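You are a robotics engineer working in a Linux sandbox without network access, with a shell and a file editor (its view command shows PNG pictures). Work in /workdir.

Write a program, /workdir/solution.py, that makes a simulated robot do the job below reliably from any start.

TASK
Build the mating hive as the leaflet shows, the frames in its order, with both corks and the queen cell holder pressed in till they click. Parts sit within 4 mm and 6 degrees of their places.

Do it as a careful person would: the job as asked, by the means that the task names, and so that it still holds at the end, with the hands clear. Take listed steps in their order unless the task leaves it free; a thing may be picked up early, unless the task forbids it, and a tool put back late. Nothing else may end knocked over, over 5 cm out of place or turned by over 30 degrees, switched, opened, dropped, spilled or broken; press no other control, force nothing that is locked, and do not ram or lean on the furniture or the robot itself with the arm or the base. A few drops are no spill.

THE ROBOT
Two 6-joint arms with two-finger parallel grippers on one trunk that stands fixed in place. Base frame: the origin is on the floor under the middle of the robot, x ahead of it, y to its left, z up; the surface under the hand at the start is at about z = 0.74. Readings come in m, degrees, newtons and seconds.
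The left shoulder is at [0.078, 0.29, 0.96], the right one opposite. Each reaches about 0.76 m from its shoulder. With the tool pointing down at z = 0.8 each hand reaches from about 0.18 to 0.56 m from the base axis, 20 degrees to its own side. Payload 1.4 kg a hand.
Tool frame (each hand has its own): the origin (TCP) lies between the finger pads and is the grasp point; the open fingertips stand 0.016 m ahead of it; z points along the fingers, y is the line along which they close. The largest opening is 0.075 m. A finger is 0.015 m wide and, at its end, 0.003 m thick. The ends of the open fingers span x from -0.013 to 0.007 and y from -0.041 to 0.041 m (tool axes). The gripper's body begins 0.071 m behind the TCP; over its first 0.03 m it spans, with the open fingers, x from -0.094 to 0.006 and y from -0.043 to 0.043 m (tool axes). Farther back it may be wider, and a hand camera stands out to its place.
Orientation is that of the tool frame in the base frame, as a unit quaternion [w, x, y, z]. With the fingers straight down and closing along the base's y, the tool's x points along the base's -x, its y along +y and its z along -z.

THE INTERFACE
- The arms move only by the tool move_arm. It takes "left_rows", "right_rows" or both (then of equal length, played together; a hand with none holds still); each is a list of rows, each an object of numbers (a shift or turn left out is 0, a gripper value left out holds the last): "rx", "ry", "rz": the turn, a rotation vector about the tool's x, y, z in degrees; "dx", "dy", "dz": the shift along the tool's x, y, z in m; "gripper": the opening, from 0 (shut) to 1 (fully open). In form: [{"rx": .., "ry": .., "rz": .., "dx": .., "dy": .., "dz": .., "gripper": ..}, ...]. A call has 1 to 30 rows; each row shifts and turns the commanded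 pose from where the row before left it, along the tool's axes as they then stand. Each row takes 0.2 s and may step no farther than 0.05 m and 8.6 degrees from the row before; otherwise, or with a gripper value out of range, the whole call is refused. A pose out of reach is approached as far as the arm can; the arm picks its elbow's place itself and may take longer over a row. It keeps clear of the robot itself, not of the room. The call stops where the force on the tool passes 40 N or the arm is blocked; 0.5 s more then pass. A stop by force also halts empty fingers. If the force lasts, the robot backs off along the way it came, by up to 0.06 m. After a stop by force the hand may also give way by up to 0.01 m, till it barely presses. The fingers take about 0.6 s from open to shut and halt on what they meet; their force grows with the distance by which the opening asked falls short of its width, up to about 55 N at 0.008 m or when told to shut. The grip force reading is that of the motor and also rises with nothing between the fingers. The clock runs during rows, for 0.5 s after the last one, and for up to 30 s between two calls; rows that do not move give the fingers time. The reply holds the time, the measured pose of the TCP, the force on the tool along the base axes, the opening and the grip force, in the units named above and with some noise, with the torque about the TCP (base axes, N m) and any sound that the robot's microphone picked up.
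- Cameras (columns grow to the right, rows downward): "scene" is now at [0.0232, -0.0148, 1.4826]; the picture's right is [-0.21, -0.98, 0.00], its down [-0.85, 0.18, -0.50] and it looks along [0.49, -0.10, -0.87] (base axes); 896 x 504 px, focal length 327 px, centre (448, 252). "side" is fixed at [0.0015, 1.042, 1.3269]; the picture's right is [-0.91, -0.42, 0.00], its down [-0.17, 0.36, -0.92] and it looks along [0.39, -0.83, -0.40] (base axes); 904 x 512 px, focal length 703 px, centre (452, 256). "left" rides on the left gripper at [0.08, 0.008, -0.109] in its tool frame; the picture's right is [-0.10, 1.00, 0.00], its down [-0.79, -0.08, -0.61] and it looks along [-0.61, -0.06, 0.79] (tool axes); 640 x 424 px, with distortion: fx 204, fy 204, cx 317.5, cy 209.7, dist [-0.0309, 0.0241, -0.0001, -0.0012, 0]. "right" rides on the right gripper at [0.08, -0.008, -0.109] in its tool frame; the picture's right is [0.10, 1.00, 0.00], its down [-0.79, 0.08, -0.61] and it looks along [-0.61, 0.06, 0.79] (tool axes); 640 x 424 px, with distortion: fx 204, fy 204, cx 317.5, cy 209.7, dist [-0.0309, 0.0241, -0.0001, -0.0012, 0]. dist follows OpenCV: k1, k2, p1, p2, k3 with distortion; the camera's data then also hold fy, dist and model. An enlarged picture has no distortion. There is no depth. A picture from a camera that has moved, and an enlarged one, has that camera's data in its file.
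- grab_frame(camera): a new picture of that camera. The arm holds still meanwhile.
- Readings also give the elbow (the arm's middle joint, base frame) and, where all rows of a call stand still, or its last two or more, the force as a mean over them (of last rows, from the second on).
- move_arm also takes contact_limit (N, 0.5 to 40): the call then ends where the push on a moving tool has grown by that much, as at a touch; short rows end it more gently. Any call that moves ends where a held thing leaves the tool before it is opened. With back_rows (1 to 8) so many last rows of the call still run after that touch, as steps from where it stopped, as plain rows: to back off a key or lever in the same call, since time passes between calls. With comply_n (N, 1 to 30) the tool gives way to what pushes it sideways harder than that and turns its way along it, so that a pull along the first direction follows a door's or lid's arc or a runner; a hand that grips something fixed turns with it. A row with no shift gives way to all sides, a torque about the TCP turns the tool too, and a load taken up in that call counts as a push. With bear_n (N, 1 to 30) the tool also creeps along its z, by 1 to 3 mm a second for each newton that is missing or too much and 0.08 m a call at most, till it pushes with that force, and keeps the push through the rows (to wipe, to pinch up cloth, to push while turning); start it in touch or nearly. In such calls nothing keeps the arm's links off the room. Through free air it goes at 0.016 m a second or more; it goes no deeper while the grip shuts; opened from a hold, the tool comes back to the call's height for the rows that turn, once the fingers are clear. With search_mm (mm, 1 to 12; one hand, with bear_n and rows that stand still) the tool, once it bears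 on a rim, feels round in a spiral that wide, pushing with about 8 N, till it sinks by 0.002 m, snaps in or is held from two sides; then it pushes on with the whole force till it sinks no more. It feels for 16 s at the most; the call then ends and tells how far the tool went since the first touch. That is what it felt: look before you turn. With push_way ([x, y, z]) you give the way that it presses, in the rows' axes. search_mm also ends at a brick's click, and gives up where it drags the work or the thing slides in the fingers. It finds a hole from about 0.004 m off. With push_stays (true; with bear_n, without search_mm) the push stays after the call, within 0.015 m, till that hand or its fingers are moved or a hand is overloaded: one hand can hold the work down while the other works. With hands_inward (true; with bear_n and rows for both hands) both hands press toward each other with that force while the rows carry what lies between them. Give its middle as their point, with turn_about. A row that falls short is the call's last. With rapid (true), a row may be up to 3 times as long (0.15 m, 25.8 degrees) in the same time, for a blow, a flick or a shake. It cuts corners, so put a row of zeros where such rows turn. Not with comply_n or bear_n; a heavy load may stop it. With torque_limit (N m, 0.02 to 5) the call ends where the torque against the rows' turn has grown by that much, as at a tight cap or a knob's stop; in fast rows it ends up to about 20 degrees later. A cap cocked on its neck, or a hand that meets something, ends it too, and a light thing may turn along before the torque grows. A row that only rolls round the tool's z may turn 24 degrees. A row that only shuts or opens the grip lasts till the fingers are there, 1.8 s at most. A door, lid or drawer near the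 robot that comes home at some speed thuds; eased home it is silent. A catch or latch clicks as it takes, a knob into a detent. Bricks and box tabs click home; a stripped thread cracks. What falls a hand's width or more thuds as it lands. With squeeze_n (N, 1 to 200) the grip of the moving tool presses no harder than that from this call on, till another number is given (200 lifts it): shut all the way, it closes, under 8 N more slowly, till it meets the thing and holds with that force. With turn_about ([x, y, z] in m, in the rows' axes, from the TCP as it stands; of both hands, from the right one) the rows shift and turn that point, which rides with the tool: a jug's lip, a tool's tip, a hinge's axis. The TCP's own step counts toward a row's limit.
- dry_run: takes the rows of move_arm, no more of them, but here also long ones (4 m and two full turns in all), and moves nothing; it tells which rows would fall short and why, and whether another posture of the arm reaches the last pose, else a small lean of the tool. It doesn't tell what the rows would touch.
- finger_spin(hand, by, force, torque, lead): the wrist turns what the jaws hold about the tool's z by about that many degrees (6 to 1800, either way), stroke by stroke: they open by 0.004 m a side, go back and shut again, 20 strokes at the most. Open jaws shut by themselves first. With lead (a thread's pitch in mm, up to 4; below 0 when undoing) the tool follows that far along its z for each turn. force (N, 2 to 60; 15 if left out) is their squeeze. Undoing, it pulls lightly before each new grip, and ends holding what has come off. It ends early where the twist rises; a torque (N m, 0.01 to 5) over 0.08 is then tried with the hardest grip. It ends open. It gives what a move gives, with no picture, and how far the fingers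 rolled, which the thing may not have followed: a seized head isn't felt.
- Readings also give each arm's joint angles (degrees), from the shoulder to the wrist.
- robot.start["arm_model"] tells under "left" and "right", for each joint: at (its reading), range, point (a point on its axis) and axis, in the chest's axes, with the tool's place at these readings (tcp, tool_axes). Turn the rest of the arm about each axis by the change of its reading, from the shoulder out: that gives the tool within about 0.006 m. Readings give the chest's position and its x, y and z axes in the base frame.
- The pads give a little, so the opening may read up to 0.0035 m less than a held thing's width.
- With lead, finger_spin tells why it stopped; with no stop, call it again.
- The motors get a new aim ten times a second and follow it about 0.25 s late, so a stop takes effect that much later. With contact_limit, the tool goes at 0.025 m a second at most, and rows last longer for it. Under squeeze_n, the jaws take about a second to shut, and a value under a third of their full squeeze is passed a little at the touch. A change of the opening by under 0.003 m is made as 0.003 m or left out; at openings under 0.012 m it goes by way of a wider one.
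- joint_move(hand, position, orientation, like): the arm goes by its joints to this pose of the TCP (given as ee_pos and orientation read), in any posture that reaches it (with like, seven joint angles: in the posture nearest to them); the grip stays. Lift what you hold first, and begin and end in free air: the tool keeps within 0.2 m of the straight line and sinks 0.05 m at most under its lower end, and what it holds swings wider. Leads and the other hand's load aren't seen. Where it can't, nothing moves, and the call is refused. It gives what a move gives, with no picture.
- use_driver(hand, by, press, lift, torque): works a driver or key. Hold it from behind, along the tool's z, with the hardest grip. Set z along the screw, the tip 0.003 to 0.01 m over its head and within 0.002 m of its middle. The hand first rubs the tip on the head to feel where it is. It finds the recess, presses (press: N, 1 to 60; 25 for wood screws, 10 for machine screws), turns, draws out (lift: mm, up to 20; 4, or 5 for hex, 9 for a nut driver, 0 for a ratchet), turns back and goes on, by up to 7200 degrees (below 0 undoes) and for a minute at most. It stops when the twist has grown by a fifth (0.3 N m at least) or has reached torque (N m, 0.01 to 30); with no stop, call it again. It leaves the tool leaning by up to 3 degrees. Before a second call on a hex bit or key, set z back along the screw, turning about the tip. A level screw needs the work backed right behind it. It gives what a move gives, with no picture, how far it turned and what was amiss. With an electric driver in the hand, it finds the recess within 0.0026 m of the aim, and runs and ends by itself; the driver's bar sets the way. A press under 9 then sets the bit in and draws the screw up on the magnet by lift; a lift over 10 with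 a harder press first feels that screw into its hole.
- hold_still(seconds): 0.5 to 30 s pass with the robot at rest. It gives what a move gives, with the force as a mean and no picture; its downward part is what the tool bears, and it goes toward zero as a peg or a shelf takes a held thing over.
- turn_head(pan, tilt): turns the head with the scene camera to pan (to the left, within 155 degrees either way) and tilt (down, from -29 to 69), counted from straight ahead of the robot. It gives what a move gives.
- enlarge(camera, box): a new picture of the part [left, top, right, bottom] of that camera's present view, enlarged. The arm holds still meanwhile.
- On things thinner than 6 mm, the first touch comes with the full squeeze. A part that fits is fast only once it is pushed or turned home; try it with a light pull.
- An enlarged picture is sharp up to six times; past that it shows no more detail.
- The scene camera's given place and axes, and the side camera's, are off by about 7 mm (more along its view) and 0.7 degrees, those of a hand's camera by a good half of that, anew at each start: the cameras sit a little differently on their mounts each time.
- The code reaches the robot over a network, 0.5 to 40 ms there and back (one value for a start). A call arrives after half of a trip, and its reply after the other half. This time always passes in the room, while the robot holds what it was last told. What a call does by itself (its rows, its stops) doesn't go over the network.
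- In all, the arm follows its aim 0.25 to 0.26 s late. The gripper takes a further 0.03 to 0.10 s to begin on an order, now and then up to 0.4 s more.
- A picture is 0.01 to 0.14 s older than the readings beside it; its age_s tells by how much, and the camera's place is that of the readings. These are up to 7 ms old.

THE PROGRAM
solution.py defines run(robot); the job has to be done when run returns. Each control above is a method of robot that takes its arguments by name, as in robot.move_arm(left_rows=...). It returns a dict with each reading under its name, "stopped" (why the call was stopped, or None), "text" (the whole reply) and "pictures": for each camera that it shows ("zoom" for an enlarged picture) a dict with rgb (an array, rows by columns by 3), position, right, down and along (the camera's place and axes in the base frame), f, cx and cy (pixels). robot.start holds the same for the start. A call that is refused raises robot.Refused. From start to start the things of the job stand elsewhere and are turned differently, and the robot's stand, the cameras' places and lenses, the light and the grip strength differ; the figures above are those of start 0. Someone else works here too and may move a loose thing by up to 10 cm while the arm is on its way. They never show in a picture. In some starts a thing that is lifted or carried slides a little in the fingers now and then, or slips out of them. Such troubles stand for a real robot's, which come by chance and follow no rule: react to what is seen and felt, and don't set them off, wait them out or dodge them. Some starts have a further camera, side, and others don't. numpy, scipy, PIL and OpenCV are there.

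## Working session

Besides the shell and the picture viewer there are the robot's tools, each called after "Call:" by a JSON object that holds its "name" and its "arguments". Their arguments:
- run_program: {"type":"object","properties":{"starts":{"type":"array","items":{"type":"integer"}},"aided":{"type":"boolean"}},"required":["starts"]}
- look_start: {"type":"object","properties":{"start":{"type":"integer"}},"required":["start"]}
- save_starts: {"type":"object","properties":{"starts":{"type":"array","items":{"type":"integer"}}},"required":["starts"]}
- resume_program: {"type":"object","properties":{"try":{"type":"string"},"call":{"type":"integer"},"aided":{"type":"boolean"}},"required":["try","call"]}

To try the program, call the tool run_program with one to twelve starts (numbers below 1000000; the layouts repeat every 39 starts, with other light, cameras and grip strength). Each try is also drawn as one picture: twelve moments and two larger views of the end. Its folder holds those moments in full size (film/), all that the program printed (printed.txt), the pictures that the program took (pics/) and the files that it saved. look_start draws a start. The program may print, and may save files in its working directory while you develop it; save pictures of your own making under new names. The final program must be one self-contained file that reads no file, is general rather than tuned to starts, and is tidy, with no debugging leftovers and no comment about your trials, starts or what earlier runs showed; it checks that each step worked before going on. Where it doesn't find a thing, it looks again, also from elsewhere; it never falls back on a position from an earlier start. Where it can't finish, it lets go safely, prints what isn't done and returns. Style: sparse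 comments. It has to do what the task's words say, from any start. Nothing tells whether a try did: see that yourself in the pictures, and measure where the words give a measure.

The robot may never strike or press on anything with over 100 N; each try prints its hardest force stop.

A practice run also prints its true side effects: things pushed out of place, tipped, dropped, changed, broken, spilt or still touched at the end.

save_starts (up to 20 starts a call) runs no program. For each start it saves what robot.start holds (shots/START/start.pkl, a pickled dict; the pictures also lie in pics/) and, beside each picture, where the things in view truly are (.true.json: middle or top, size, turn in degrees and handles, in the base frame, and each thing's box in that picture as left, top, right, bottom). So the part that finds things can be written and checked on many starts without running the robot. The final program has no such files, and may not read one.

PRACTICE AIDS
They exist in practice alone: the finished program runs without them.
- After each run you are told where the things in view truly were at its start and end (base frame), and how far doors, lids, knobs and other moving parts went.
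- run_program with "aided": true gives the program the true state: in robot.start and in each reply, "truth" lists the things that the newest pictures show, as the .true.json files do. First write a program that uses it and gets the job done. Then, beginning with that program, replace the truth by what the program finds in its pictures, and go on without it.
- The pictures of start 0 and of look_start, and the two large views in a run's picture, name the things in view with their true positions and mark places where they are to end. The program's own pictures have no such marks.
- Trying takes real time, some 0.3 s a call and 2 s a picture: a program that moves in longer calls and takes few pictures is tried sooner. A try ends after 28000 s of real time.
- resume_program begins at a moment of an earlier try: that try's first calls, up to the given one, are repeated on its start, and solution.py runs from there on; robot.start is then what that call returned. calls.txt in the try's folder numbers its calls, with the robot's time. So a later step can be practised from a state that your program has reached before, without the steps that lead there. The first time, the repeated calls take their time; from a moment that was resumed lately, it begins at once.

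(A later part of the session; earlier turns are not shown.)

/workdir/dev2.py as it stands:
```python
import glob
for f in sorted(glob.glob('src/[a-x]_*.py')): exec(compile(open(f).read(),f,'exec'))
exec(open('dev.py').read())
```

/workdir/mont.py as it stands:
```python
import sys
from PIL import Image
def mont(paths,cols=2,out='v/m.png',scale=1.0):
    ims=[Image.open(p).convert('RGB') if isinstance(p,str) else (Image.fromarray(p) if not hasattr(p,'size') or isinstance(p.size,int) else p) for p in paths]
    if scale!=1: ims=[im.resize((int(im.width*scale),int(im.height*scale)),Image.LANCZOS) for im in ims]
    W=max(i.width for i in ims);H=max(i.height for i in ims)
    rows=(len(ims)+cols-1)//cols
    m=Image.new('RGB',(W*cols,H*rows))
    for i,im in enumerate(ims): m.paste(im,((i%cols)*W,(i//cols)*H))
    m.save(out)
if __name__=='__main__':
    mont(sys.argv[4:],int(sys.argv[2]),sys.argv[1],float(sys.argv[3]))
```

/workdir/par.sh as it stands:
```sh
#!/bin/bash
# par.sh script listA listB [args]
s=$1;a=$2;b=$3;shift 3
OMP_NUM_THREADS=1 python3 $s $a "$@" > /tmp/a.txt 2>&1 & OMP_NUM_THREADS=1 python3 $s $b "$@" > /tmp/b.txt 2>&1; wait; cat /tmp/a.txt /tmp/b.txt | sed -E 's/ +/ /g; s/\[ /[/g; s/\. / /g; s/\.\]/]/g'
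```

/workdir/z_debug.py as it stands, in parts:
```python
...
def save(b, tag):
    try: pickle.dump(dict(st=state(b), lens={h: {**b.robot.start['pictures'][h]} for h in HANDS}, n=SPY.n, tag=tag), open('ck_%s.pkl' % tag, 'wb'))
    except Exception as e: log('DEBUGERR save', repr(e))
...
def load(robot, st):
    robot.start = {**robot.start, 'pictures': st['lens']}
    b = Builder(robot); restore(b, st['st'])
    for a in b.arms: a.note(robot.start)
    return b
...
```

```bash
cd /workdir && python3 - <<'E'
from mont import mont
from PIL import Image
d='runs/017_start27/'
a=Image.open(d+'s0013.jpg').resize((1600,600)); b=Image.open(d+'s0036.jpg').resize((800,530)); c=Image.open(d+'s0040.jpg').resize((800,530))
m=Image.new('RGB',(1600,1130)); m.paste(a,(0,0)); m.paste(b,(0,600)); m.paste(c,(800,600)); m.save('/tmp/m.jpg')
E
cat src/e_find.py; grep -n "^ *13 NOTE search" runs/017_start27/log.txt | sed -E 's/ +/ /g; s/array//g'
```

```text
# ---------------------------------------------------------------- finding things

REGION = np.array([[0.1, -0.95], [0.95, 0.5]])


def in_region(p):
    return np.all((p[..., :2] > REGION[0]) & (p[..., :2] < REGION[1]), -1)


class Colours:
    """How much more each pixel of a shrunken view looks like each paint than like the table."""

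    def __init__(self, view, known):
        self.view = view
        self.step = max(1, int(view.f / 400), int(view.f * 0.0015 / (view.T[2, 3] - TABLE_Z)))
        w, h = view.size // self.step
        self.tone = tone(cv2.resize(view.rgb[:h * self.step, :w * self.step], (w, h), interpolation=cv2.INTER_AREA))
        self.uv = (np.stack(np.meshgrid(np.arange(w), np.arange(h)), -1) + 0.5) * self.step - 0.5
        self.ground = view.on_level(self.uv, TABLE_Z)
        self.open = (view.rays(self.uv) @ view.T[2, :3] < -0.1) & (view.rgb[::self.step, ::self.step].max(2)[:h, :w] > 0)
        self.open[[0, -1]] = self.open[:, [0, -1]] = False
        self.cover(known)
        near = self.open & in_region(self.ground) & (np.linalg.norm(self.tone[..., 1:] - (0.19, 0.21), axis=2) < 0.12)
        self.tone -= np.median(self.tone[near], 0) if near.sum() > 50 else np.array([3.57, 0.19, 0.21], np.float32)
        self.maps = {}

    def cover(self, things):
        mask = np.ones(self.open.shape, np.uint8)
        for thing in things:
            local = carry(inv(self.view.T) @ thing.T, thing.shape.corners)
            px = (self.view.pixels(local) + 0.5) / self.step - 0.5
            for a, b in zip(thing.shape.first, thing.shape.first[1:]):
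                if local[a:b, 2].max() > 0.01:
                    cv2.fillConvexPoly(mask, cv2.convexHull(np.round(px[a:b].clip(-2e4, 2e4)).astype(np.int32)), 0)
        self.open &= mask > 0

    def like(self, paint):
        if paint not in self.maps:
            if PAINTS[paint] == 'any':
                like = np.max([self.like(PAINTS.index(p)) for p in ('red', 'yellow', 'green', 'blue')], 0)
            else:
                top, flank = TONES[paint].astype(np.float32)
                scale = 1 / np.array([0.22] + [0.05 + 0.14 * np.linalg.norm(top[1:] + flank[1:]) / 2] * 2, np.float32)
                d, way = (self.tone - top) * scale, (flank - top) * scale
                s = np.clip(d @ way / (way @ way + 1e-6), -0.4, 1.2)
                like = 1 / (1 + np.sum((d - s[..., None] * way) ** 2, 2) / 2) ** 2
            if PAINTS[paint] == 'paper':
                like = cv2.morphologyEx(like, cv2.MORPH_CLOSE, np.ones((int(0.055 * self.view.f / self.step),) * 2))
            self.maps[paint] = like
        return self.maps[paint]

    def odds(self, paint):
        like = self.like(paint)
        return np.where(self.open, 1.5 * like / (like + self.like(0) + 0.15) - 0.5, 0)

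    def index(self, pts):
        h, w = self.open.shape
        px = ((self.view.project(pts) + 0.5) / self.step).astype(np.int32)
        return px[..., 1].clip(0, h - 1) * w + px[..., 0].clip(0, w - 1)


def turned_about_z(pts, angle):
    c, s = np.cos(angle)[..., None], np.sin(angle)[..., None]
    return np.stack([c * pts[..., 0] - s * pts[..., 1], s * pts[..., 0] + c * pts[..., 1], pts[..., 2] + 0 * c], -1)


def templates(view, group, rng, turns, count=110):
    """For each turn of a group to the line of sight: points on what is seen of it, their paints, and points just outside."""
    corners = np.vstack([carry(t.T, t.shape.corners) for t in group])
    middle = view.on_level(view.c, TABLE_Z) if view.T[2, 2] < -0.5 else np.r_[view.T[:2, 3] + 0.2 * view.T[:2, 2], TABLE_Z]
    sight = np.arctan2(*(middle - view.T[:3, 3])[1::-1])
    points, paints, areas = [], [], []
    for k in range(turns):
        T = pose(middle, rot(Z * (sight + 2 * np.pi * k / turns)))
        px = view.project(carry(T, corners))
        pace = np.sqrt(np.prod(np.ptp(px, axis=0)) / 700)
        grid = np.stack(np.meshgrid(*[np.arange(a - 2 * pace, b + 2 * pace, pace) for a, b in zip(px.min(0), px.max(0))]), -1)
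        uv = grid.reshape(-1, 2) + rng.uniform(-0.3, 0.3, (grid.size // 2, 2)) * pace
        depth, who, paint, _ = view.cast(uv, [Thing('', t.shape, T @ t.T) for t in group])
        seen = (who >= 0).reshape(grid.shape[:2])
        rim = np.flatnonzero(ndimage.binary_dilation(seen, iterations=2) & ~seen)
        on = np.flatnonzero(seen)
        weight = np.bincount(paint[on])[paint[on]] ** -0.5
        on, rim = rng.choice(on, count, p=weight / weight.sum()), rng.choice(rim, count // 2)
        points.append(carry(inv(T), np.vstack([carry(view.T, view.rays(uv[on]) * depth[on, None]), view.on_level(uv[rim], TABLE_Z)])))
        paints.append(paint[on])
        areas.append(seen.sum() * pace ** 2)
    return np.array(points), np.array(paints), np.array(areas) / max(areas)


def propose(colours, group, rng, allowed, most=4, turns=16):
    """The places on the table (score, pose) where a group of things, given about the origin, fits the colours best."""
    view = colours.view
    points, paints, areas = templates(view, group, rng, turns)
    used, paints = np.unique(paints, return_inverse=True)
    paints = paints.reshape(turns, -1)
    odds = np.array([colours.odds(p).ravel() for p in used], np.float32)
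    main = np.bincount(paints.ravel()).argmax()
    count, size = paints.shape[1], np.ptp(points[..., :2])

    def judge(x):
        k = np.round((x[:, 2] - np.arctan2(x[:, 1] - view.T[1, 3], x[:, 0] - view.T[0, 3])) * turns / (2 * np.pi)).astype(int) % turns
        i = colours.index(turned_about_z(points[k], x[:, 2]) + np.c_[x[:, :2], np.full(len(x), TABLE_Z)][:, None])
        score = odds[paints[k], i[:, :count]].mean(1) - 0.6 * odds[main, i[:, count:]].clip(0).mean(1)
        return np.where(in_region(x) & allowed(x), score * areas[k] ** 0.3, -1)

    def seeds(paint, n):
        weight = odds[paint].clip(0).astype(float) ** 2 * in_region(colours.ground).ravel()
        weight = weight / (cv2.blur(weight.reshape(colours.open.shape), (31, 31)).ravel().clip(0) + 0.1) + 1e-12
        uv = colours.uv.reshape(-1, 2)[rng.choice(len(weight), n, p=weight / weight.sum())]
        k, j = np.array(np.nonzero(paints == paint))[:, rng.integers(np.sum(paints == paint), size=n)]
        p = view.on_level(uv, TABLE_Z + points[k, j, 2:])
        yaw = np.arctan2(p[:, 1] - view.T[1, 3], p[:, 0] - view.T[0, 3]) + (k + rng.uniform(-0.5, 0.5, n)) * 2 * np.pi / turns
        return np.c_[p[:, :2] - turned_about_z(points[k, j][:, None], yaw)[:, 0, :2], yaw]

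    x = np.vstack([seeds(paint, int(12000 * n / paints.size)) for paint, n in enumerate(np.bincount(paints.ravel())) if n > 0.15 * paints.size])
    x = x[np.argsort(~allowed(x), kind='stable')[:max(500, np.sum(allowed(x)))]]
    for keep, spread in ((60, 0.1), (40, 0.06), (24, 0.035), (12, 0.02), (8, 0.012), (most, 0)):
        score, best = judge(x), []
        free = score.copy()
        for _ in range(keep):
            best.append(free.argmax())
            d = x - x[best[-1]]
            free[(np.hypot(d[:, 0], d[:, 1]) < 0.25 * size) & (np.cos(d[:, 2]) > 0.8)] = -9
        x = x[best]
        if spread:
            x = np.vstack([x, np.repeat(x, 40, 0) + rng.standard_normal((40 * keep, 3)) * spread * (size, size, 3)])
    return [(s, pose((a, b, TABLE_Z), rot(Z * c))) for s, (a, b, c) in zip(score[best], x)]


def lying(shape, up):
    """A shape's pose on the ground at the origin with one of its own directions upward."""
    up = unit(up)
    R = tool_pose((0, 0, 0), up, Y if abs(up[1]) < 0.9 else Z).T
    middle = carry(R, shape.centre)
    return pose((-middle[0], -middle[1], -carry(R, shape.corners)[:, 2].min()), R)


def sight_axes(view, p):
    return tool_pose(p, p - view.T[:3, 3], view.T[:3, 1])


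def anywhere(x):
    return x[:, 0] < 0.78


def around(p, radius):
    return lambda x: np.linalg.norm(x[:, :2] - p[:2], axis=1) < radius


def find(colours, groups, hiders, allowed=anywhere, lean=1.2, good=0.85):
    """Where one of some groups is in the view, fitted to its edges: (merit, things)."""
    best = (0.0, None)
    for seed in range(4):
        rng = np.random.default_rng(seed)
        guesses = sorted(((s, k, T) for k, g in enumerate(groups) for s, T in propose(colours, g, rng, allowed)), key=lambda g: -g[0])
        for score, k, T in guesses[:1 + 3 * len(groups)]:
            if score < max(0.05, 0.5 * guesses[0][0]):
                break
            things = [Thing(t.name, t.shape, T @ t.T) for t in groups[k]]
            centre, slack = things[0].centre, max(3.0, 70 * things[0].shape.radius)
            ways = np.hstack([leeway((slack, slack, max(4 + lean / 3, 0.9 * slack)), 0, sight_axes(colours.view, centre)), leeway(0, (lean, lean, 4))])
            merit = merit_of(fit([colours.view], things, hiders, [Unknown(things, centre, ways)], 150))
            if slack > 5 and 0.2 < merit < 0.8:
                merit = merit_of(fit([colours.view], things, hiders, [Unknown(things, things[0].centre, 0.7 * ways)], 150))
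            merit += 0.5 * score
            if merit > best[0]:
                best = merit, things
        if best[0] > good:
            break
    return best
5: 13 NOTE search [('vent slide', ([ 245.8, -158.3, 745.1]), ([0. , 1. , 0.3]), np.True_), ('holder', ([ 262.8, -301.1, 750.4]), ([1. , 0. , 0.1]), np.True_), ('entrance slide', ([ 336.4, -145.8, 745.7]), ([-0.1, 0.9, 0.4]), np.True_), ('tray', ([ 365.1, -161.9, 755.4]), ([0., 0., 1.]), np.True_), ('cork', ([ 182.3, -649.3, 750.3]), ([ 0., -0., 1.]), np.False_)] missing ['cork']
```

View /tmp/m.jpg

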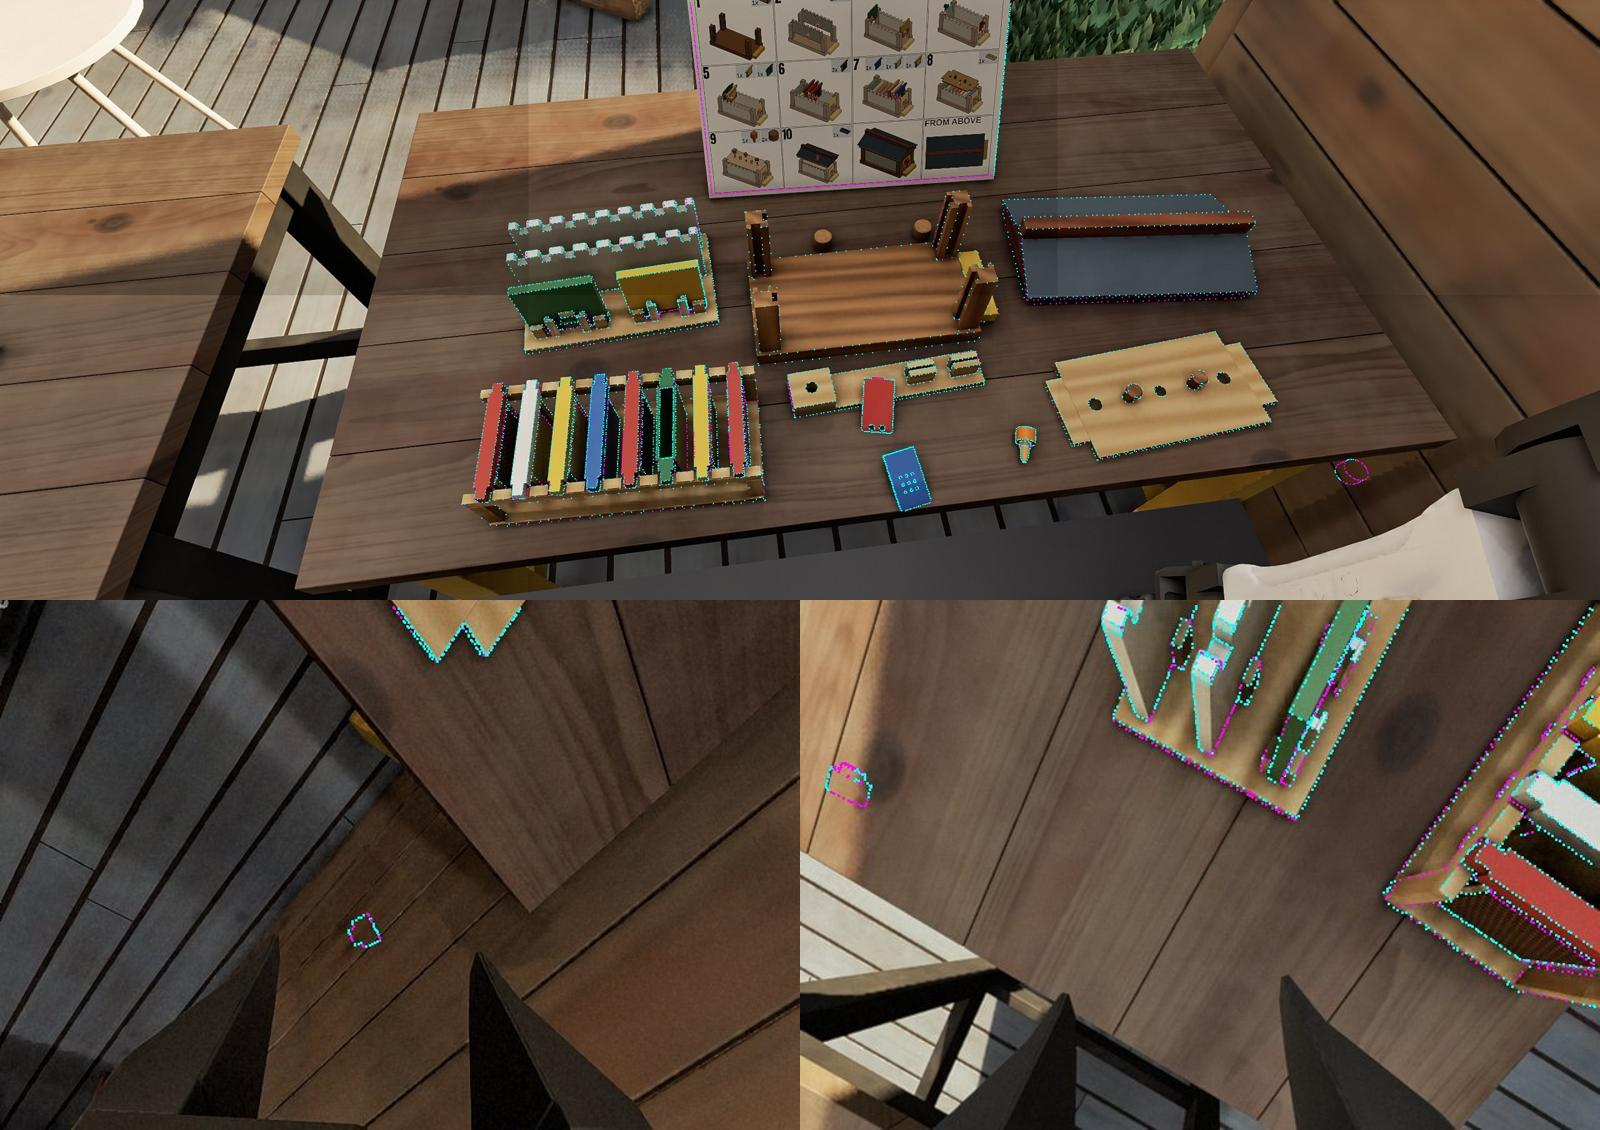

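```bash
cd /workdir && cat t_world.py; cat dev.py | head -40; ls ws | head -8; ls runs | sed 's/_start.*//' | uniq -c; cat src/d_see.py
```

```text
exec(open('t_col.py').read().split('\nif __name__')[0])
os.makedirs('ws',exist_ok=True)
for s in map(int,sys.argv[1].split(',')):
    v=mos(s);t0=time.time();w=World();w.survey(v);w.search(v)
    tr=truth(s);err=[min((t.centre-o.centre for o in w.known() if o.name==t.name),key=np.linalg.norm,default=np.ones(3)) for t in tr]
    h=w['hive'].T;lf=(inv(h)@w['leaflet'].T)
    print(s,'hive',(h[:2,3]*1e3).round(),round(yaw_of(h)),'err',(np.mean(err,0)*1e3).round(1),(np.std(err,0)*1e3).round(1),'missing',w.missing(),'unsure',[t.name for t in w.known() if not t.sure],'%.0fs'%(time.time()-t0),flush=True)
    pickle.dump([(t.name,t.T,t.base and t.base.name,t.sure) for t in w.things],open('ws/%d.pkl'%s,'wb'));pickle.dump(w.platform.T,open('ws/%d.plat'%s,'wb'));print('   platform',w.platform.T[:3,3]*1e3,yaw_of(w.platform.T));w.top();np.save('ws/%d.npy'%s,w.table)
    cv2.polylines(v.rgb,[v.project(np.c_[w.table,np.full(len(w.table),.74)]).astype(np.int32)],True,(255,255,0),4)
    Image.fromarray(draw(v,w.known()+[w.platform],most=500)).save('ws/%d.jpg'%s,quality=90)
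import json,glob,pickle,os,sys,time
from PIL import Image
from mont import mont
np.set_printoptions(precision=2,suppress=True,linewidth=200)
def loadpic(p):
    p=p[:-4] if p.endswith('.png') else p
    d=json.load(open(p+'.json'));d['rgb']=np.array(Image.open(p+'.png').convert('RGB'));return d
def draw(v,things,hiders=(),k=1,col=(0,255,255),most=3000):
    im=cv2.resize(v.rgb,None,fx=k,fy=k,interpolation=cv2.INTER_CUBIC) if k!=1 else v.rgb.copy()
    if things:
        e=Edges(v,things,hiders,4,most)
        if len(e.uv):
            f,s=e.match(np.zeros(len(e.uv)),2)
            for (u,w),ok in zip(np.round((e.uv+0.5)*k-0.5).astype(int),(np.abs(f)<1.6)&(s>0.15)):
                im[w:w+2,u:u+2]=col if ok else (255,0,255)
    return im
def topview(w):
    im=cv2.cvtColor((255-w.room().height.clip(0,1500)/1500*200-30*(w.room().height>0)).astype(np.uint8),cv2.COLOR_GRAY2RGB)[::-1,::-1].copy()
    cv2.polylines(im,[tp(w.table)],True,(255,0,0));return im
def tp(p): return np.round(np.stack([(0.6-p[...,1])*1000,(0.95-p[...,0])*1000],-1)).astype(np.int32)
0.jpg
0.npy
0.pkl
0.plat
1.jpg
1.npy
1.pkl
1.plat
      1 002
      1 003
      1 004
      1 005
      6 006
     10 007
      2 008
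      1 009
      1 010
      3 011
      3 012
     10 013
     10 014
     12 015
     12 016
     12 017


# ---------------------------------------------------------------- pictures

TABLE_Z = 0.74
BANDS = (7, 11, 17)
TONE = np.array([[0.25, 0.25, 0.25], [1.0, -1.0, 0.0], [0.4, 0.4, -0.8]], np.float32)


def tone(rgb):
    """Brightness and two colour axes, on a log scale."""
    return np.log(np.asarray(rgb, np.float32) + 25) @ TONE.T


class View:
    """A picture without distortion and the pose of its camera (x right, y down, z along)."""

    def __init__(self, pic):
        self.f, self.c = float(pic['f']), np.array([pic['cx'], pic['cy']], float) - 0.5
        self.rgb = np.ascontiguousarray(pic['rgb'], np.uint8)
        if pic.get('dist') is not None:
            K = np.array([[self.f, 0, self.c[0]], [0, self.f, self.c[1]], [0, 0, 1]])
            self.rgb = cv2.undistort(self.rgb, K, np.array(pic['dist'], float))
        self.size = np.array(self.rgb.shape[1::-1])
        self.told = tool_pose(pic['position'], pic['along'], np.array(pic['down'], float))
        self.T, self.close = self.told, bool(self.told[2, 3] < 1.3)
        self.soft = cv2.GaussianBlur(self.rgb.astype(np.float32), (0, 0), 0.8)

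    def pixels(self, local):
        return local[..., :2] / np.maximum(local[..., 2:], 1e-3) * self.f + self.c

    def project(self, pts):
        return self.pixels(carry(inv(self.T), pts))

    def rays(self, uv):
        uv = np.asarray(uv, float)
        return np.concatenate([(uv - self.c) / self.f, np.ones(uv.shape[:-1] + (1,))], -1)

    def on_level(self, uv, z):
        d = self.rays(uv) @ self.T[:3, :3].T
        return self.T[:3, 3] + d * ((z - self.T[2, 3]) / d[..., 2:])

    def inside(self, uv, rim=3):
        return np.all((uv >= rim) & (uv <= self.size - 1 - rim), -1)

    def cast(self, uv, things):
        """What the rays through these pixels meet first: depth, index of the thing, index of the paint, expected tone."""
        rays = self.rays(uv)
        depth, who = np.full(len(uv), np.inf), np.full(len(uv), -1)
        paint, up = np.zeros(len(uv), int), np.ones(len(uv))
        for k, thing in enumerate(things):
            M = inv(self.T) @ thing.T
            shape = thing.shape
            local = carry(M, shape.corners)
            px = self.pixels(local)
            low, high = np.minimum.reduceat(px, shape.first[:-1]), np.maximum.reduceat(px, shape.first[:-1])
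            ahead = np.maximum.reduceat(local[:, 2], shape.first[:-1]) > 0.01
            some = np.flatnonzero(np.all((uv >= px.min(0)) & (uv <= px.max(0)), 1))
            if not len(some):
                continue
            u, v = uv[some].T
            eye, dirs = inv(M)[:3, 3], rays[some] @ M[:3, :3]
            for j in np.flatnonzero(ahead & np.all((high >= 0) & (low <= self.size), 1)):
                pick = np.flatnonzero((u >= low[j, 0]) & (u <= high[j, 0]) & (v >= low[j, 1]) & (v <= high[j, 1]))
                if not len(pick):
                    continue
                solid = shape.solids[j]
                slope = dirs[pick] @ solid.planes[:, :3].T
                t = -(solid.planes[:, :3] @ eye + solid.planes[:, 3]) / np.where(slope == 0, 1e-12, slope)
                enter = np.where(slope < 0, t, -np.inf)
                face, near = enter.argmax(1), enter.max(1)
                hit = (near < np.where(slope >= 0, t, np.inf).min(1)) & (near > 0) & (near < depth[some[pick]])
                i = some[pick[hit]]
                depth[i], who[i], paint[i] = near[hit], k, solid.paint
                up[i] = solid.planes[face[hit], :3] @ thing.T[2, :3]
        up = np.clip(up, -0.3, 1)[:, None]
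        return depth, who, paint, TONES[paint, 0] * up + TONES[paint, 1] * (1 - up)


class Edges:
    """The visible edge points of some things in a view, and how well the picture fits them at each offset."""

    def __init__(self, view, things, hiders, reach, most):
        self.view = view
        rows = []
        for k, thing in enumerate(things):
            s, M = thing.shape, inv(view.T) @ thing.T
            sight = inv(M)[:3, 3] - s.pts
            f1, f2 = [np.sum(sight * n, 1) / np.linalg.norm(sight, axis=1) for n in (s.n1, s.n2)]
            local = carry(M, s.pts)
            uv = view.pixels(local)
            along = view.pixels(local + 0.1 * MM * s.dirs @ M[:3, :3].T) - uv
            pace = np.linalg.norm(along, axis=1) * 10 + 1e-9
            i = np.flatnonzero(np.where(s.smooth, f1 * f2 < 0, np.maximum(f1, f2) > 0.005) & (local[:, 2] > 0.02) & view.inside(uv, 4)
                               & (s.rank < pace / 2.5))
            rank = s.rank[i] / pace[i]
            i = i[np.argsort(rank)[:most]]
            rows.append((np.full(len(i), k), i, local[i], uv[i], along[i] * 10 / pace[i, None]))
        who, index, local, uv, along = [np.concatenate(c) for c in zip(*rows)]
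        normal = along[:, ::-1] * [-1, 1]
        n = len(uv)
        self.uv = uv
        if not n:
            return
        probes = np.vstack([uv] + [uv + s * d * normal for d in (1.6,) + BANDS * view.close for s in (-1, 1)])
        depth, hit, _, colour = view.cast(probes, list(things) + list(hiders))
        depth, hit, colour = depth.reshape(-1, n), hit.reshape(-1, n), colour.reshape(-1, n, 3)
        step = colour[2] - colour[1]
        size = np.linalg.norm(step, axis=1)
        jump = np.abs(np.minimum(depth[1], 9) - np.minimum(depth[2], 9)) > 0.008
        clear = (depth[0] > local[:, 2] - 0.6 * MM) & np.all((depth[1:3] > local[:, 2] - 0.01) | (hit[1:3] == who), 0)
        same = (hit[3:].reshape(-1, 2, n) == hit[1:3]) & (hit[1:3] >= 0) & (np.abs(colour[3:].reshape(-1, 2, n, 3) - colour[1:3]).max(-1) < 0.01)
        ahead = view.rays(uv) @ view.T[2, :3] < -0.1
        blind = view.close & np.any(hit[1:3] < 0, 0) & ~(ahead & np.all(np.abs(view.on_level(uv, TABLE_Z)[:, :2] - (0.45, -0.2)) < (0.3, 0.6), 1))
        if view.close:
            clear &= ~np.any(hit[3:5] != hit[1:3], 0) | (hit[1] != hit[2]) | (size > 0.3)
        keep = clear & ((size > 0.06) | jump) & (carry(view.T, local)[:, 2] > TABLE_Z - 0.02)
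        self.who, self.index, self.local = who[keep], index[keep], local[keep]
        self.uv, self.normal, self.along = uv[keep], normal[keep], along[keep]
        self.step, self.flat = (step * ~blind[:, None])[keep], np.cumprod(same, 0).sum(0)[:, keep]
        self.trust = np.clip(size / 0.25 + 0.6 * jump * view.close, 0.3, 1)[keep]
        self.reach = int(reach)
        if len(self.uv):
            self.measure()
            if view.close:
                self.trust *= self.balance() * np.array([0.4 if t.base in things else 1 for t in things])[self.who]

    def balance(self):
        """Weights that give a thing's edges the same say in each direction, however few run that way."""
        way = (np.arctan2(*self.normal.T) / np.pi * 12 + 12.5).astype(int) % 12
        count = np.zeros((self.who.max() + 1, 12))
        np.add.at(count, (self.who, way), self.trust / np.bincount(self.who, self.trust)[self.who])
        weight = 1 / ndimage.convolve1d(count, [0.6, 1, 0.6], mode='wrap').clip(0.1)
        return weight[self.who, way] / np.sum(weight * count, 1)[self.who]

    def measure(self):
        t = np.arange(-self.reach - 3, self.reach + 4, dtype=np.float32)
        line = (self.uv[:, None] + t[:, None] * self.normal[:, None]).astype(np.float32)
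        strip = 0
        for s in (-1.5, 0, 1.5):
            m = line + (s * self.along[:, None]).astype(np.float32)
            strip = strip + cv2.remap(self.view.soft, m[..., 0], m[..., 1], cv2.INTER_LINEAR, borderMode=cv2.BORDER_REPLICATE) / 3
        shade = tone(strip)
        self.slope = np.linalg.norm(strip[:, 4:-2] - strip[:, 2:-4], axis=2)
        step = shade[:, 5:-1] - shade[:, 1:-5]
        size = np.linalg.norm(step, axis=2)
        want = self.step[:, None] + X * np.clip(step[..., :1] - self.step[:, None, :1], -0.25, 0.25) * self.view.close
        agree = np.sum(step * want, 2) / (size * np.linalg.norm(want, axis=2) + 1e-6)
        want = np.linalg.norm(self.step, axis=1)[:, None]
        agree = np.where(want > 0.06, 0.08 + 0.92 * np.clip(agree + 0.1, 0, 1) ** 2, 0.7)
        peak = self.slope >= ndimage.maximum_filter1d(self.slope, 3, axis=1)
        peak[:, [0, -1]] = False
        half = 0.03 + 0.25 * want
        clutter = np.zeros(self.slope.shape, np.float32)
        for k, band in enumerate(BANDS):
            for s, flat in zip((-1, 1), self.flat):
                kernel = (s * np.arange(-band, band + 1) > 3) & (np.abs(np.arange(-band, band + 1)) < band - 1)
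                clutter = np.maximum(clutter, cv2.dilate(self.slope, kernel[None].astype(np.uint8)) * (flat == k + 1)[:, None])
        self.score = peak * agree * size ** 2 / (size ** 2 + half ** 2) * self.slope / (self.slope + 5) / (1 + (clutter / (0.6 * self.slope + 6)) ** 2)

    def pull(self):
        """How far each point moves across its edge (pixels) per metre that it shifts in the room."""
        z = self.local[:, 2:]
        g = np.hstack([self.normal, -np.sum(self.normal * self.local[:, :2], 1, keepdims=True) / z]) * self.view.f / z
        return g @ self.view.T[:3, :3].T

    def match(self, offset, width):
        """The best edge near the given offsets: its offset and score."""
        t = np.arange(-self.reach, self.reach + 1)
        rows = np.arange(len(offset))
        k = np.clip((self.score / (1 + ((t - offset[:, None]) / width) ** 2)).argmax(1), 1, len(t) - 2)
        a, b, c = [self.slope[rows, k + d] for d in (-1, 0, 1)]
        return t[k] + np.clip((a - c) / np.minimum(2 * (a - 2 * b + c), -1e-6), -0.6, 0.6), self.score[rows, k]


def leeway(mm, degrees, axes=None):
    """The ways (shift, turn) in which a pose may be off, as columns of one standard deviation."""
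    R = np.eye(3) if axes is None else axes[:3, :3]
    sigma = np.r_[np.broadcast_to(mm, 3) * MM, np.radians(np.broadcast_to(degrees, 3))]
    return (np.kron(np.eye(2), R) * sigma)[:, sigma > 0]


def motion(twist, pivot):
    R = rot(twist[3:])
    return pose(pivot + twist[:3] - R @ pivot, R)


class Unknown:
    """Things, or cameras, that are off by one common rigid motion about a pivot."""

    def __init__(self, members, pivot, ways):
        self.members, self.pivot, self.ways = list(members), np.array(pivot, float), ways
        self.start = [m.T for m in members]
        self.x, self.doubt = np.zeros(ways.shape[1]), ways @ ways.T

    def leave(self, member):
        kept = [(m, T) for m, T in zip(self.members, self.start) if m is not member]
        self.members, self.start = [m for m, _ in kept], [T for _, T in kept]

    def set(self, x):
        self.x = x
        M = motion(self.ways @ x, self.pivot)
        for m, T in zip(self.members, self.start):
            m.T = M @ T

    def effect(self, edges, things):
        g, pts = edges.pull(), carry(edges.view.T, edges.local)
        J = np.hstack([g, np.cross(pts - self.pivot - self.ways[:3] @ self.x, g)]) @ self.ways
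        if edges.view in self.members:
            return -J
        return J * np.isin(edges.who, [k for k, t in enumerate(things) if t in self.members])[:, None]


def hunt(sets, J, x, rng):
    """A wide search for the unknowns, on the edge scores at hand."""
    reach = max(e.reach for e in sets)
    score = np.vstack([np.pad(e.score * e.trust[:, None], ((0, 0), (reach - e.reach,) * 2)) for e in sets]).astype(np.float32)
    rows = np.arange(len(score))[:, None] * (2 * reach + 1)
    strength, basis = np.linalg.eigh(J.T @ J / len(J))
    strength = np.sqrt(np.maximum(strength, 1e-9))
    tries = rng.standard_normal((len(x), 1500)) * rng.uniform(0.2, 1.4, 1500) - x[:, None]
    tries[:, 0] = 0
    width = max(1.5, reach / 5)
    while True:
        wide = cv2.GaussianBlur(cv2.dilate(score, np.ones((1, 2 * int(width / 2) + 1))), (0, 1), width / 2)
        wide -= 0.7 * wide.mean(1, keepdims=True)
        wide[:, [0, -1]] = 0
        k = np.clip(J.astype(np.float32) @ tries.astype(np.float32) + (reach + 0.5), 0, 2 * reach).astype(np.int32)
        worth = wide.ravel()[k + rows].sum(0) / (len(J) + 25) - 0.002 * np.sum((tries + x[:, None]) ** 2, 0)
        best = tries[:, np.argsort(-worth)[:24]]
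        if width < 1.2:
            return best[:, 0]
        spread = np.minimum(0.45 * width / strength, 0.5)[:, None]
        tries = np.tile(best, 25) + basis @ (spread * rng.standard_normal((len(x), 600)) * rng.uniform(0.2, 1, 600))
        tries[:, :24] = best
        width *= 0.75


def merit_of(shares):
    shares = np.array(list(shares.values())).reshape(-1, 2)
    return shares[:, 0] @ shares[:, 1] / (shares[:, 1].sum() + 8)


def fit(views, things, hiders, unknowns, most=500, wide=True, tries=1):
    """Moves the unknowns till the things' edges lie on the pictures' edges. Returns each thing's share of matched edge."""
    results, start = [], [u.x for u in unknowns]
    for seed in range(tries):
        for u, x in zip(unknowns, start):
            u.set(x)
        shares = descend(views, things, hiders, unknowns, most, wide and seed != 1, np.random.default_rng(seed))
        results.append((merit_of(shares) - 0.004 * sum(u.x @ u.x for u in unknowns), shares, [(u.x, u.doubt) for u in unknowns]))
        if results[-1][0] > 0.75:
            break
    _, shares, states = max(results, key=lambda r: r[0])
    for u, (x, u.doubt) in zip(unknowns, states):
        u.set(x)
    return shares


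def descend(views, things, hiders, unknowns, most, wide, rng):
    cuts = np.cumsum([len(u.x) for u in unknowns])[:-1]
    share = {t: (0.0, 0) for t in things}
    for stage in range(0 if wide else 1, 3 if things else 0):
        sets = [Edges(v, things, hiders, 6, most // 2 if stage == 0 else most) for v in views]
        sets = [e for e in sets if len(e.uv) > 4]
        if not sets:
            break
        Js = [np.hstack([u.effect(e, things) for u in unknowns]) for e in sets]
        J, x = np.vstack(Js), np.concatenate([u.x for u in unknowns])
        dx = np.zeros(len(x))
        if stage == 0:
            for e, Je in zip(sets, Js):
                e.reach = int(np.clip(2.5 * np.percentile(np.linalg.norm(Je, axis=1), 85), 6, 90))
                e.measure()
            dx = hunt(sets, J, x, rng)
        trust = np.concatenate([e.trust for e in sets])
        for width in (2.5, 1.8, 1.2, 1.0, 1.0):
            found, score = np.hstack([e.match(Je @ dx, 1.5 * width) for e, Je in zip(sets, Js)])
            miss = found - J @ dx
            w = 0.6 * trust * score / (1 + (miss / width) ** 2) ** 2
            H = (J.T * w) @ J + np.eye(len(x))
            dx = dx + np.linalg.solve(H, J.T @ (w * miss) - x - dx)
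        spread = np.linalg.inv(H)
        for u, i in zip(unknowns, np.split(np.arange(len(x)), cuts)):
            u.set((x + dx)[i])
            u.doubt = u.ways @ spread[np.ix_(i, i)] @ u.ways.T
        who = np.concatenate([e.who for e in sets])
        good = np.minimum(score / 0.4, 1) * (np.abs(found - J @ dx) < 1.6)
        share = {t: (np.sum((good * trust)[who == k]) / (np.sum(trust[who == k]) + 1e-6), int(np.sum(who == k)))
                 for k, t in enumerate(things)}
    return share


class Scene:
    """A view and all that stands in it."""

    def __init__(self, view, everything):
        self.view, self.everything = view, everything

    def match(self, things, unknowns, most=500, wide=True):
        return fit([self.view], things, [t for t in self.everything if t and t not in things], unknowns, most, wide, 3 if wide else 1)

    def seek(self, things, members, pivot, ways, most=500):
        """Fits within the usual leeway or, where that fits badly, within a wider one. Returns the unknown and its widening."""
        usual, wide = Unknown(members, pivot, ways), Unknown(members, pivot, 3 * ways)
        merit = merit_of(self.match(things, [usual], most))
        if merit < 0.45 and merit_of(self.match(things, [wide], most)) > max(merit + 0.15, 0.55):
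            return wide, 3
        usual.set(usual.x)
        return usual, 1


def mosaic(pics):
    """One picture made of enlarged tiles of the same camera."""
    f = pics[0]['f']
    boxes = np.array([np.array([-p['cx'], -p['cy'], p['rgb'].shape[1] - p['cx'], p['rgb'].shape[0] - p['cy']]) * f / p['f'] for p in pics])
    low, high = np.ceil(boxes[:, :2].min(0)), np.floor(boxes[:, 2:].max(0))
    size = tuple(int(v) for v in high - low)
    rgb = np.zeros(size[::-1] + (3,), np.uint8)
    for p, box in zip(pics, boxes):
        k = f / p['f']
        M = np.column_stack([k * np.eye(2), box[:2] - low + (k - 1) / 2])
        cv2.warpAffine(p['rgb'], M, size, rgb, cv2.INTER_CUBIC, cv2.BORDER_TRANSPARENT)
    return View({**pics[0], 'rgb': rgb, 'cx': -low[0], 'cy': -low[1]})
```

Call:
{"name": "save_starts", "arguments": {"starts": [20,21,22,23,24,25,26,27,28,29,30,31]}}

```text
shots/20: start.pkl, pics/000_scene.true.json, pics/000_right.true.json, pics/000_left.true.json, pics/000_side.true.json
shots/21: start.pkl, pics/000_scene.true.json, pics/000_right.true.json, pics/000_left.true.json, pics/000_side.true.json
shots/22: start.pkl, pics/000_scene.true.json, pics/000_right.true.json, pics/000_left.true.json, pics/000_side.true.json
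shots/23: start.pkl, pics/000_scene.true.json, pics/000_right.true.json, pics/000_left.true.json, pics/000_side.true.json
shots/24: start.pkl, pics/000_scene.true.json, pics/000_right.true.json, pics/000_left.true.json, pics/000_side.true.json
shots/25: start.pkl, pics/000_scene.true.json, pics/000_right.true.json, pics/000_left.true.json, pics/000_side.true.json
shots/26: start.pkl, pics/000_scene.true.json, pics/000_right.true.json, pics/000_left.true.json, pics/000_side.true.json
shots/27: start.pkl, pics/000_scene.true.json, pics/000_right.true.json, pics/000_left.true.json, pics/000_side.true.json
shots/28: start.pkl, pics/000_scene.true.json, pics/000_right.true.json, pics/000_left.true.json, pics/000_side.true.json
shots/29: start.pkl, pics/000_scene.true.json, pics/000_right.true.json, pics/000_left.true.json, pics/000_side.true.json
shots/30: start.pkl, pics/000_scene.true.json, pics/000_right.true.json, pics/000_left.true.json, pics/000_side.true.json
shots/31: start.pkl, pics/000_scene.true.json, pics/000_right.true.json, pics/000_left.true.json, pics/000_side.true.json
```

```bash
cd /workdir && sed '/^if __name__/,$d' t_col.py; python3 -c "
import json
d=json.load(open('shots/27/pics/000_scene.true.json'))
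print(type(d)); 
for e in (d['things'] if isinstance(d,dict) else d): print(e)
" | cut -c1-200; grep -n "TONES\|PAINTS" -A12 src/b_solid.py | head -50; grep -n "cork" src/c_shapes.py
```

```text
exec(open('t_mos.py').read().split('if __name__')[0])
NAME={'frame feeder':'feeder','dark comb frame':'dark frame','wax sheet frame':'wax frame','dummy board':'dummy','hive roof':'roof'}
def truth(s):
    d=json.load(open('shots/%d/pics/000_scene.true.json'%s))['things'];out=[]
    for t in d:
        n=NAME.get(t['name'],t['name'])
        if 'slide' in n: continue
        sh=SHAPES[n];yaw=t['yaw']
        if 'frame' in n or n in('dummy',): yaw+=90
        if n=='feeder' and t['centre'][2]>0.785: yaw+=90
        elif n=='feeder': yaw+=90
        out.append(Thing(n,sh,pose(t['centre'])@turn(Z,yaw)@pose(-sh.centre)))
    return out
HIVE={0:(541,-143,-90),}
<class 'dict'>
{'name': 'side wall', 'centre': [0.554, 0.17, 0.794], 'size': [0.228, 0.01, 0.092], 'yaw': -87.0, 'tilt': 0, 'foot_top_z': [0.748, 0.84], 'box': [316, 180, 381, 220]}
{'name': 'side wall', 'centre': [0.602, 0.173, 0.794], 'size': [0.228, 0.01, 0.092], 'yaw': -87.0, 'tilt': 0, 'foot_top_z': [0.748, 0.84], 'box': [340, 164, 378, 192]}
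{'name': 'entrance wall', 'centre': [0.504, 0.105, 0.794], 'size': [0.095, 0.017, 0.092], 'yaw': -87.0, 'tilt': 0, 'foot_top_z': [0.748, 0.84], 'box': [341, 199, 382, 235]}
{'name': 'entrance slide', 'centre': [0.344, -0.136, 0.749], 'size': [0.036, 0.02, 0.062], 'yaw': 79.0, 'tilt': 59, 'foot_top_z': [0.724, 0.774], 'box': [476, 261, 490, 287]}
{'name': 'vent wall', 'centre': [0.497, 0.229, 0.794], 'size': [0.095, 0.017, 0.092], 'yaw': -87.0, 'tilt': 0, 'foot_top_z': [0.748, 0.84], 'box': [288, 213, 324, 247]}
{'name': 'vent slide', 'centre': [0.254, -0.15, 0.744], 'size': [0.036, 0.02, 0.062], 'yaw': 101.0, 'tilt': 68, 'foot_top_z': [0.723, 0.765], 'box': [485, 297, 511, 332]}
{'name': 'frame feeder', 'centre': [0.317, 0.1, 0.792], 'size': [0.02, 0.124, 0.08], 'yaw': -92.0, 'tilt': 0, 'foot_top_z': [0.752, 0.832], 'box': [357, 261, 377, 325]}
{'name': 'honey frame', 'centre': [0.32, 0.208, 0.792], 'size': [0.018, 0.124, 0.08], 'yaw': -92.0, 'tilt': 0, 'foot_top_z': [0.752, 0.832], 'box': [299, 269, 321, 334]}
{'name': 'dark comb frame', 'centre': [0.316, 0.028, 0.792], 'size': [0.018, 0.124, 0.08], 'yaw': -92.0, 'tilt': 0, 'foot_top_z': [0.752, 0.832], 'box': [395, 256, 412, 319]}
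{'name': 'dark comb frame', 'centre': [0.322, 0.28, 0.792], 'size': [0.018, 0.124, 0.08], 'yaw': -92.0, 'tilt': 0, 'foot_top_z': [0.752, 0.832], 'box': [257, 274, 280, 340]}
{'name': 'dark comb frame', 'centre': [0.318, 0.136, 0.792], 'size': [0.018, 0.124, 0.08], 'yaw': -92.0, 'tilt': 0, 'foot_top_z': [0.752, 0.832], 'box': [339, 263, 358, 328]}
{'name': 'honey frame', 'centre': [0.316, 0.064, 0.792], 'size': [0.018, 0.124, 0.08], 'yaw': -92.0, 'tilt': 0, 'foot_top_z': [0.752, 0.832], 'box': [377, 258, 394, 322]}
{'name': 'wax sheet frame', 'centre': [0.321, 0.244, 0.792], 'size': [0.015, 0.124, 0.08], 'yaw': -92.0, 'tilt': 0, 'foot_top_z': [0.752, 0.832], 'box': [278, 271, 300, 337]}
{'name': 'dummy board', 'centre': [0.319, 0.172, 0.792], 'size': [0.015, 0.124, 0.08], 'yaw': -92.0, 'tilt': 0, 'foot_top_z': [0.752, 0.832], 'box': [319, 266, 338, 331]}
{'name': 'crown board', 'centre': [0.319, -0.477, 0.753], 'size': [0.26, 0.124, 0.027], 'yaw': -85.0, 'tilt': 0, 'foot_top_z': [0.74, 0.767], 'box': [572, 231, 666, 299]}
{'name': 'hive roof', 'centre': [0.528, -0.508, 0.776], 'size': [0.298, 0.166, 0.072], 'yaw': -95.0, 'tilt': 0, 'foot_top_z': [0.74, 0.812], 'box': [554, 190, 611, 215]}
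17:PAINTS = list(PAINT)
18:TONES = np.array(list(PAINT.values())).reshape(-1, 2, 3)
19-
20-
21-class Solid:
22-    """A convex piece: its corners, face planes and edges."""
23-
24-    def __init__(self, corners, paint, smooth=False):
25-        self.corners = np.asarray(corners, float) * MM
26:        self.paint = PAINTS.index(paint)
27-        hull = ConvexHull(self.corners)
28-        planes, face = [], []
29-        for eq in hull.equations:
30-            same = [i for i, p in enumerate(planes) if p[:3] @ eq[:3] > 0.9999]
31-            face.append(same[0] if same else len(planes))
32-            if not same:
33-                planes.append(eq)
34-        self.planes = np.array(planes)
35-        self.edges = []
36-        for i, (tri, near) in enumerate(zip(hull.simplices, hull.neighbors)):
37-            for k in range(3):
38-                if near[k] > i and face[near[k]] != face[i]:
99:def cork_shape():
100:    return Shape([peg(0, 0, ((14, 0), (14, 5.8)), 'cork'), peg(0, 0, ((24, 5.8), (24, 20.8)), 'cork')])
120:    'crown board': crown_shape(), 'cork': cork_shape(), 'holder': holder_shape(), 'roof': roof_shape(),
```

```bash
cd /workdir && sed '/^if __name__/,$d' t_mos.py; sed -n 1,16p src/b_solid.py; ls runs | tr '\n' ' '
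```

```text
exec(open('dev2.py').read())
def mos(s,run=None):
    run=run or ('007' if s<10 else '013')
    return mosaic([loadpic(p) for p in sorted(glob.glob('runs/%s_start%d/pics/*zoom.png'%(run,s)))[:6]])


# ---------------------------------------------------------------- shapes (millimetres)

# Brightness, red and yellow of each paint against the table top: facing up, and facing sideways.
PAINT = {
    'table': (0, 0, 0, 0, 0, 0), 'oak': (.19, .07, .18, -.46, .21, .29), 'pine': (.36, -.07, .06, -.25, .06, .17),
    'white': (.58, -.18, -.18, .1, -.11, -.04), 'paper': (.45, -.15, -.14, .15, -.13, -.08),
    'yellow': (.38, -.1, .3, -.12, .08, .63), 'green': (.16, -.53, -.12, -.42, -.48, .02),
    'red': (.19, .42, .13, -.26, .53, .22), 'scarlet': (.15, .52, .15, -.3, .85, .38),
    'blue': (.25, -.51, -.55, -.45, -.45, -.56), 'slate': (.03, -.3, -.3, -.5, -.23, -.24),
    'ridge': (.01, .23, .16, -.66, .28, .17), 'steel': (.22, -.16, -.13, 0, .01, .13), 'cork': (.3, 0, .15, -.4, .14, .23),
    'knob': (.06, .11, .2, -.5, .21, .29), 'orange': (.28, .12, .36, -.25, .42, .52), 'cell': (.36, -.05, .22, 0, .06, .3),
    'wax': (0, .05, .34, -.45, .02, .21), 'comb': (-.35, .25, .14, -.78, .04, .03), 'hole': (-.43, .03, .08, -.43, .03, .08),
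    'black': (-.6, -.19, -.2, -.7, -.17, -.18), 'grey': (-.15, -.2, -.22, -.6, -.17, -.18), 'any': (.3, 0, 0, -.2, 0, 0),
}
002_start0 003_start0 004_start0 005_start0 006_start1 006_start4 006_start5 006_start7 006_start8 006_start9 007_start0 007_start1 007_start2 007_start3 007_start4 007_start5 007_start6 007_start7 007_start8 007_start9 008_start0 008_start3 009_start0 010_start3 011_start0 011_start1 011_start8 012_start0 012_start1 012_start8 013_start10 013_start11 013_start12 013_start13 013_start14 013_start15 013_start16 013_start17 013_start18 013_start19 014_start0 014_start15 014_start17 014_start18 014_start2 014_start3 014_start5 014_start6 014_start8 014_start9 015_start0 015_start1 015_start10 015_start14 015_start16 015_start18 015_start2 015_start3 015_start4 015_start5 015_start6 015_start9 016_start0 016_start1 016_start10 016_start11 016_start12 016_start13 016_start14 016_start18 016_start5 016_start7 016_start8 016_start9 017_start20 017_start21 017_start22 017_start23 017_start24 017_start25 017_start26 017_start27 017_start28 017_start29 017_start30 017_start31 
```

```bash
cd /workdir && sed -i "s/run=run or ('007' if s<10 else '013')/run=run or ('007' if s<10 else '013' if s<20 else '017')/" t_mos.py && time ./par.sh t_world.py 20,21,22,23,24,25 26,27,28,29,30,31 | grep -v platform
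```

```text
20 hive [490 -191] -90 err [1.1 1.6 -0 ] [1.3 0.5 0.1] missing ['holder'] unsure [] 22s
21 hive [439 -293] -90 err [0.3 2.7 -0 ] [1.4 0.5 0.1] missing [] unsure [] 16s
22 hive [450 -249] -90 err [-8.7 8.8 -0 ] [1.6 0.5 0.1] missing [] unsure [] 27s
23 hive [490 -81] -89 err [3.1 -8.5 -0 ] [2.6 1.1 0.1] missing [] unsure [] 14s
24 hive [442 -199] -90 err [-2.9 8.3 -0.1] [0.9 0.6 0.1] missing ['holder'] unsure [] 16s
25 hive [488 -232] -90 err [4.2 -7.2 -0 ] [2.3 0.9 0.1] missing [] unsure [] 14s
26 hive [438 -190] -90 err [2.4 0.3 -0 ] [0.8 0.6 0.1] missing [] unsure [] 19s
27 hive [483 -151] -91 err [4.5 10 -0 ] [3.2 1.3 0.1] missing ['cork'] unsure ['cork'] 18s
28 hive [434 -230] -90 err [6.3 -9.3 -0.1] [0.7 0.6 0.2] missing ['holder'] unsure [] 24s
29 hive [549 -83] -89 err [-6.6 -6 -0 ] [2.7 1.2 0.1] missing [] unsure [] 15s
30 hive [542 -192] -90 err [-3.2 0.9 -0.1] [2 0.7 0.2] missing [] unsure ['vent slide'] 39s
31 hive [595 -92] -90 err [-5.2 1.3 -0 ] [0.7 1.1 0.1] missing [] unsure [] 13s
real	2m12.770s
user	3m47.580s
sys	0m13.598s
```

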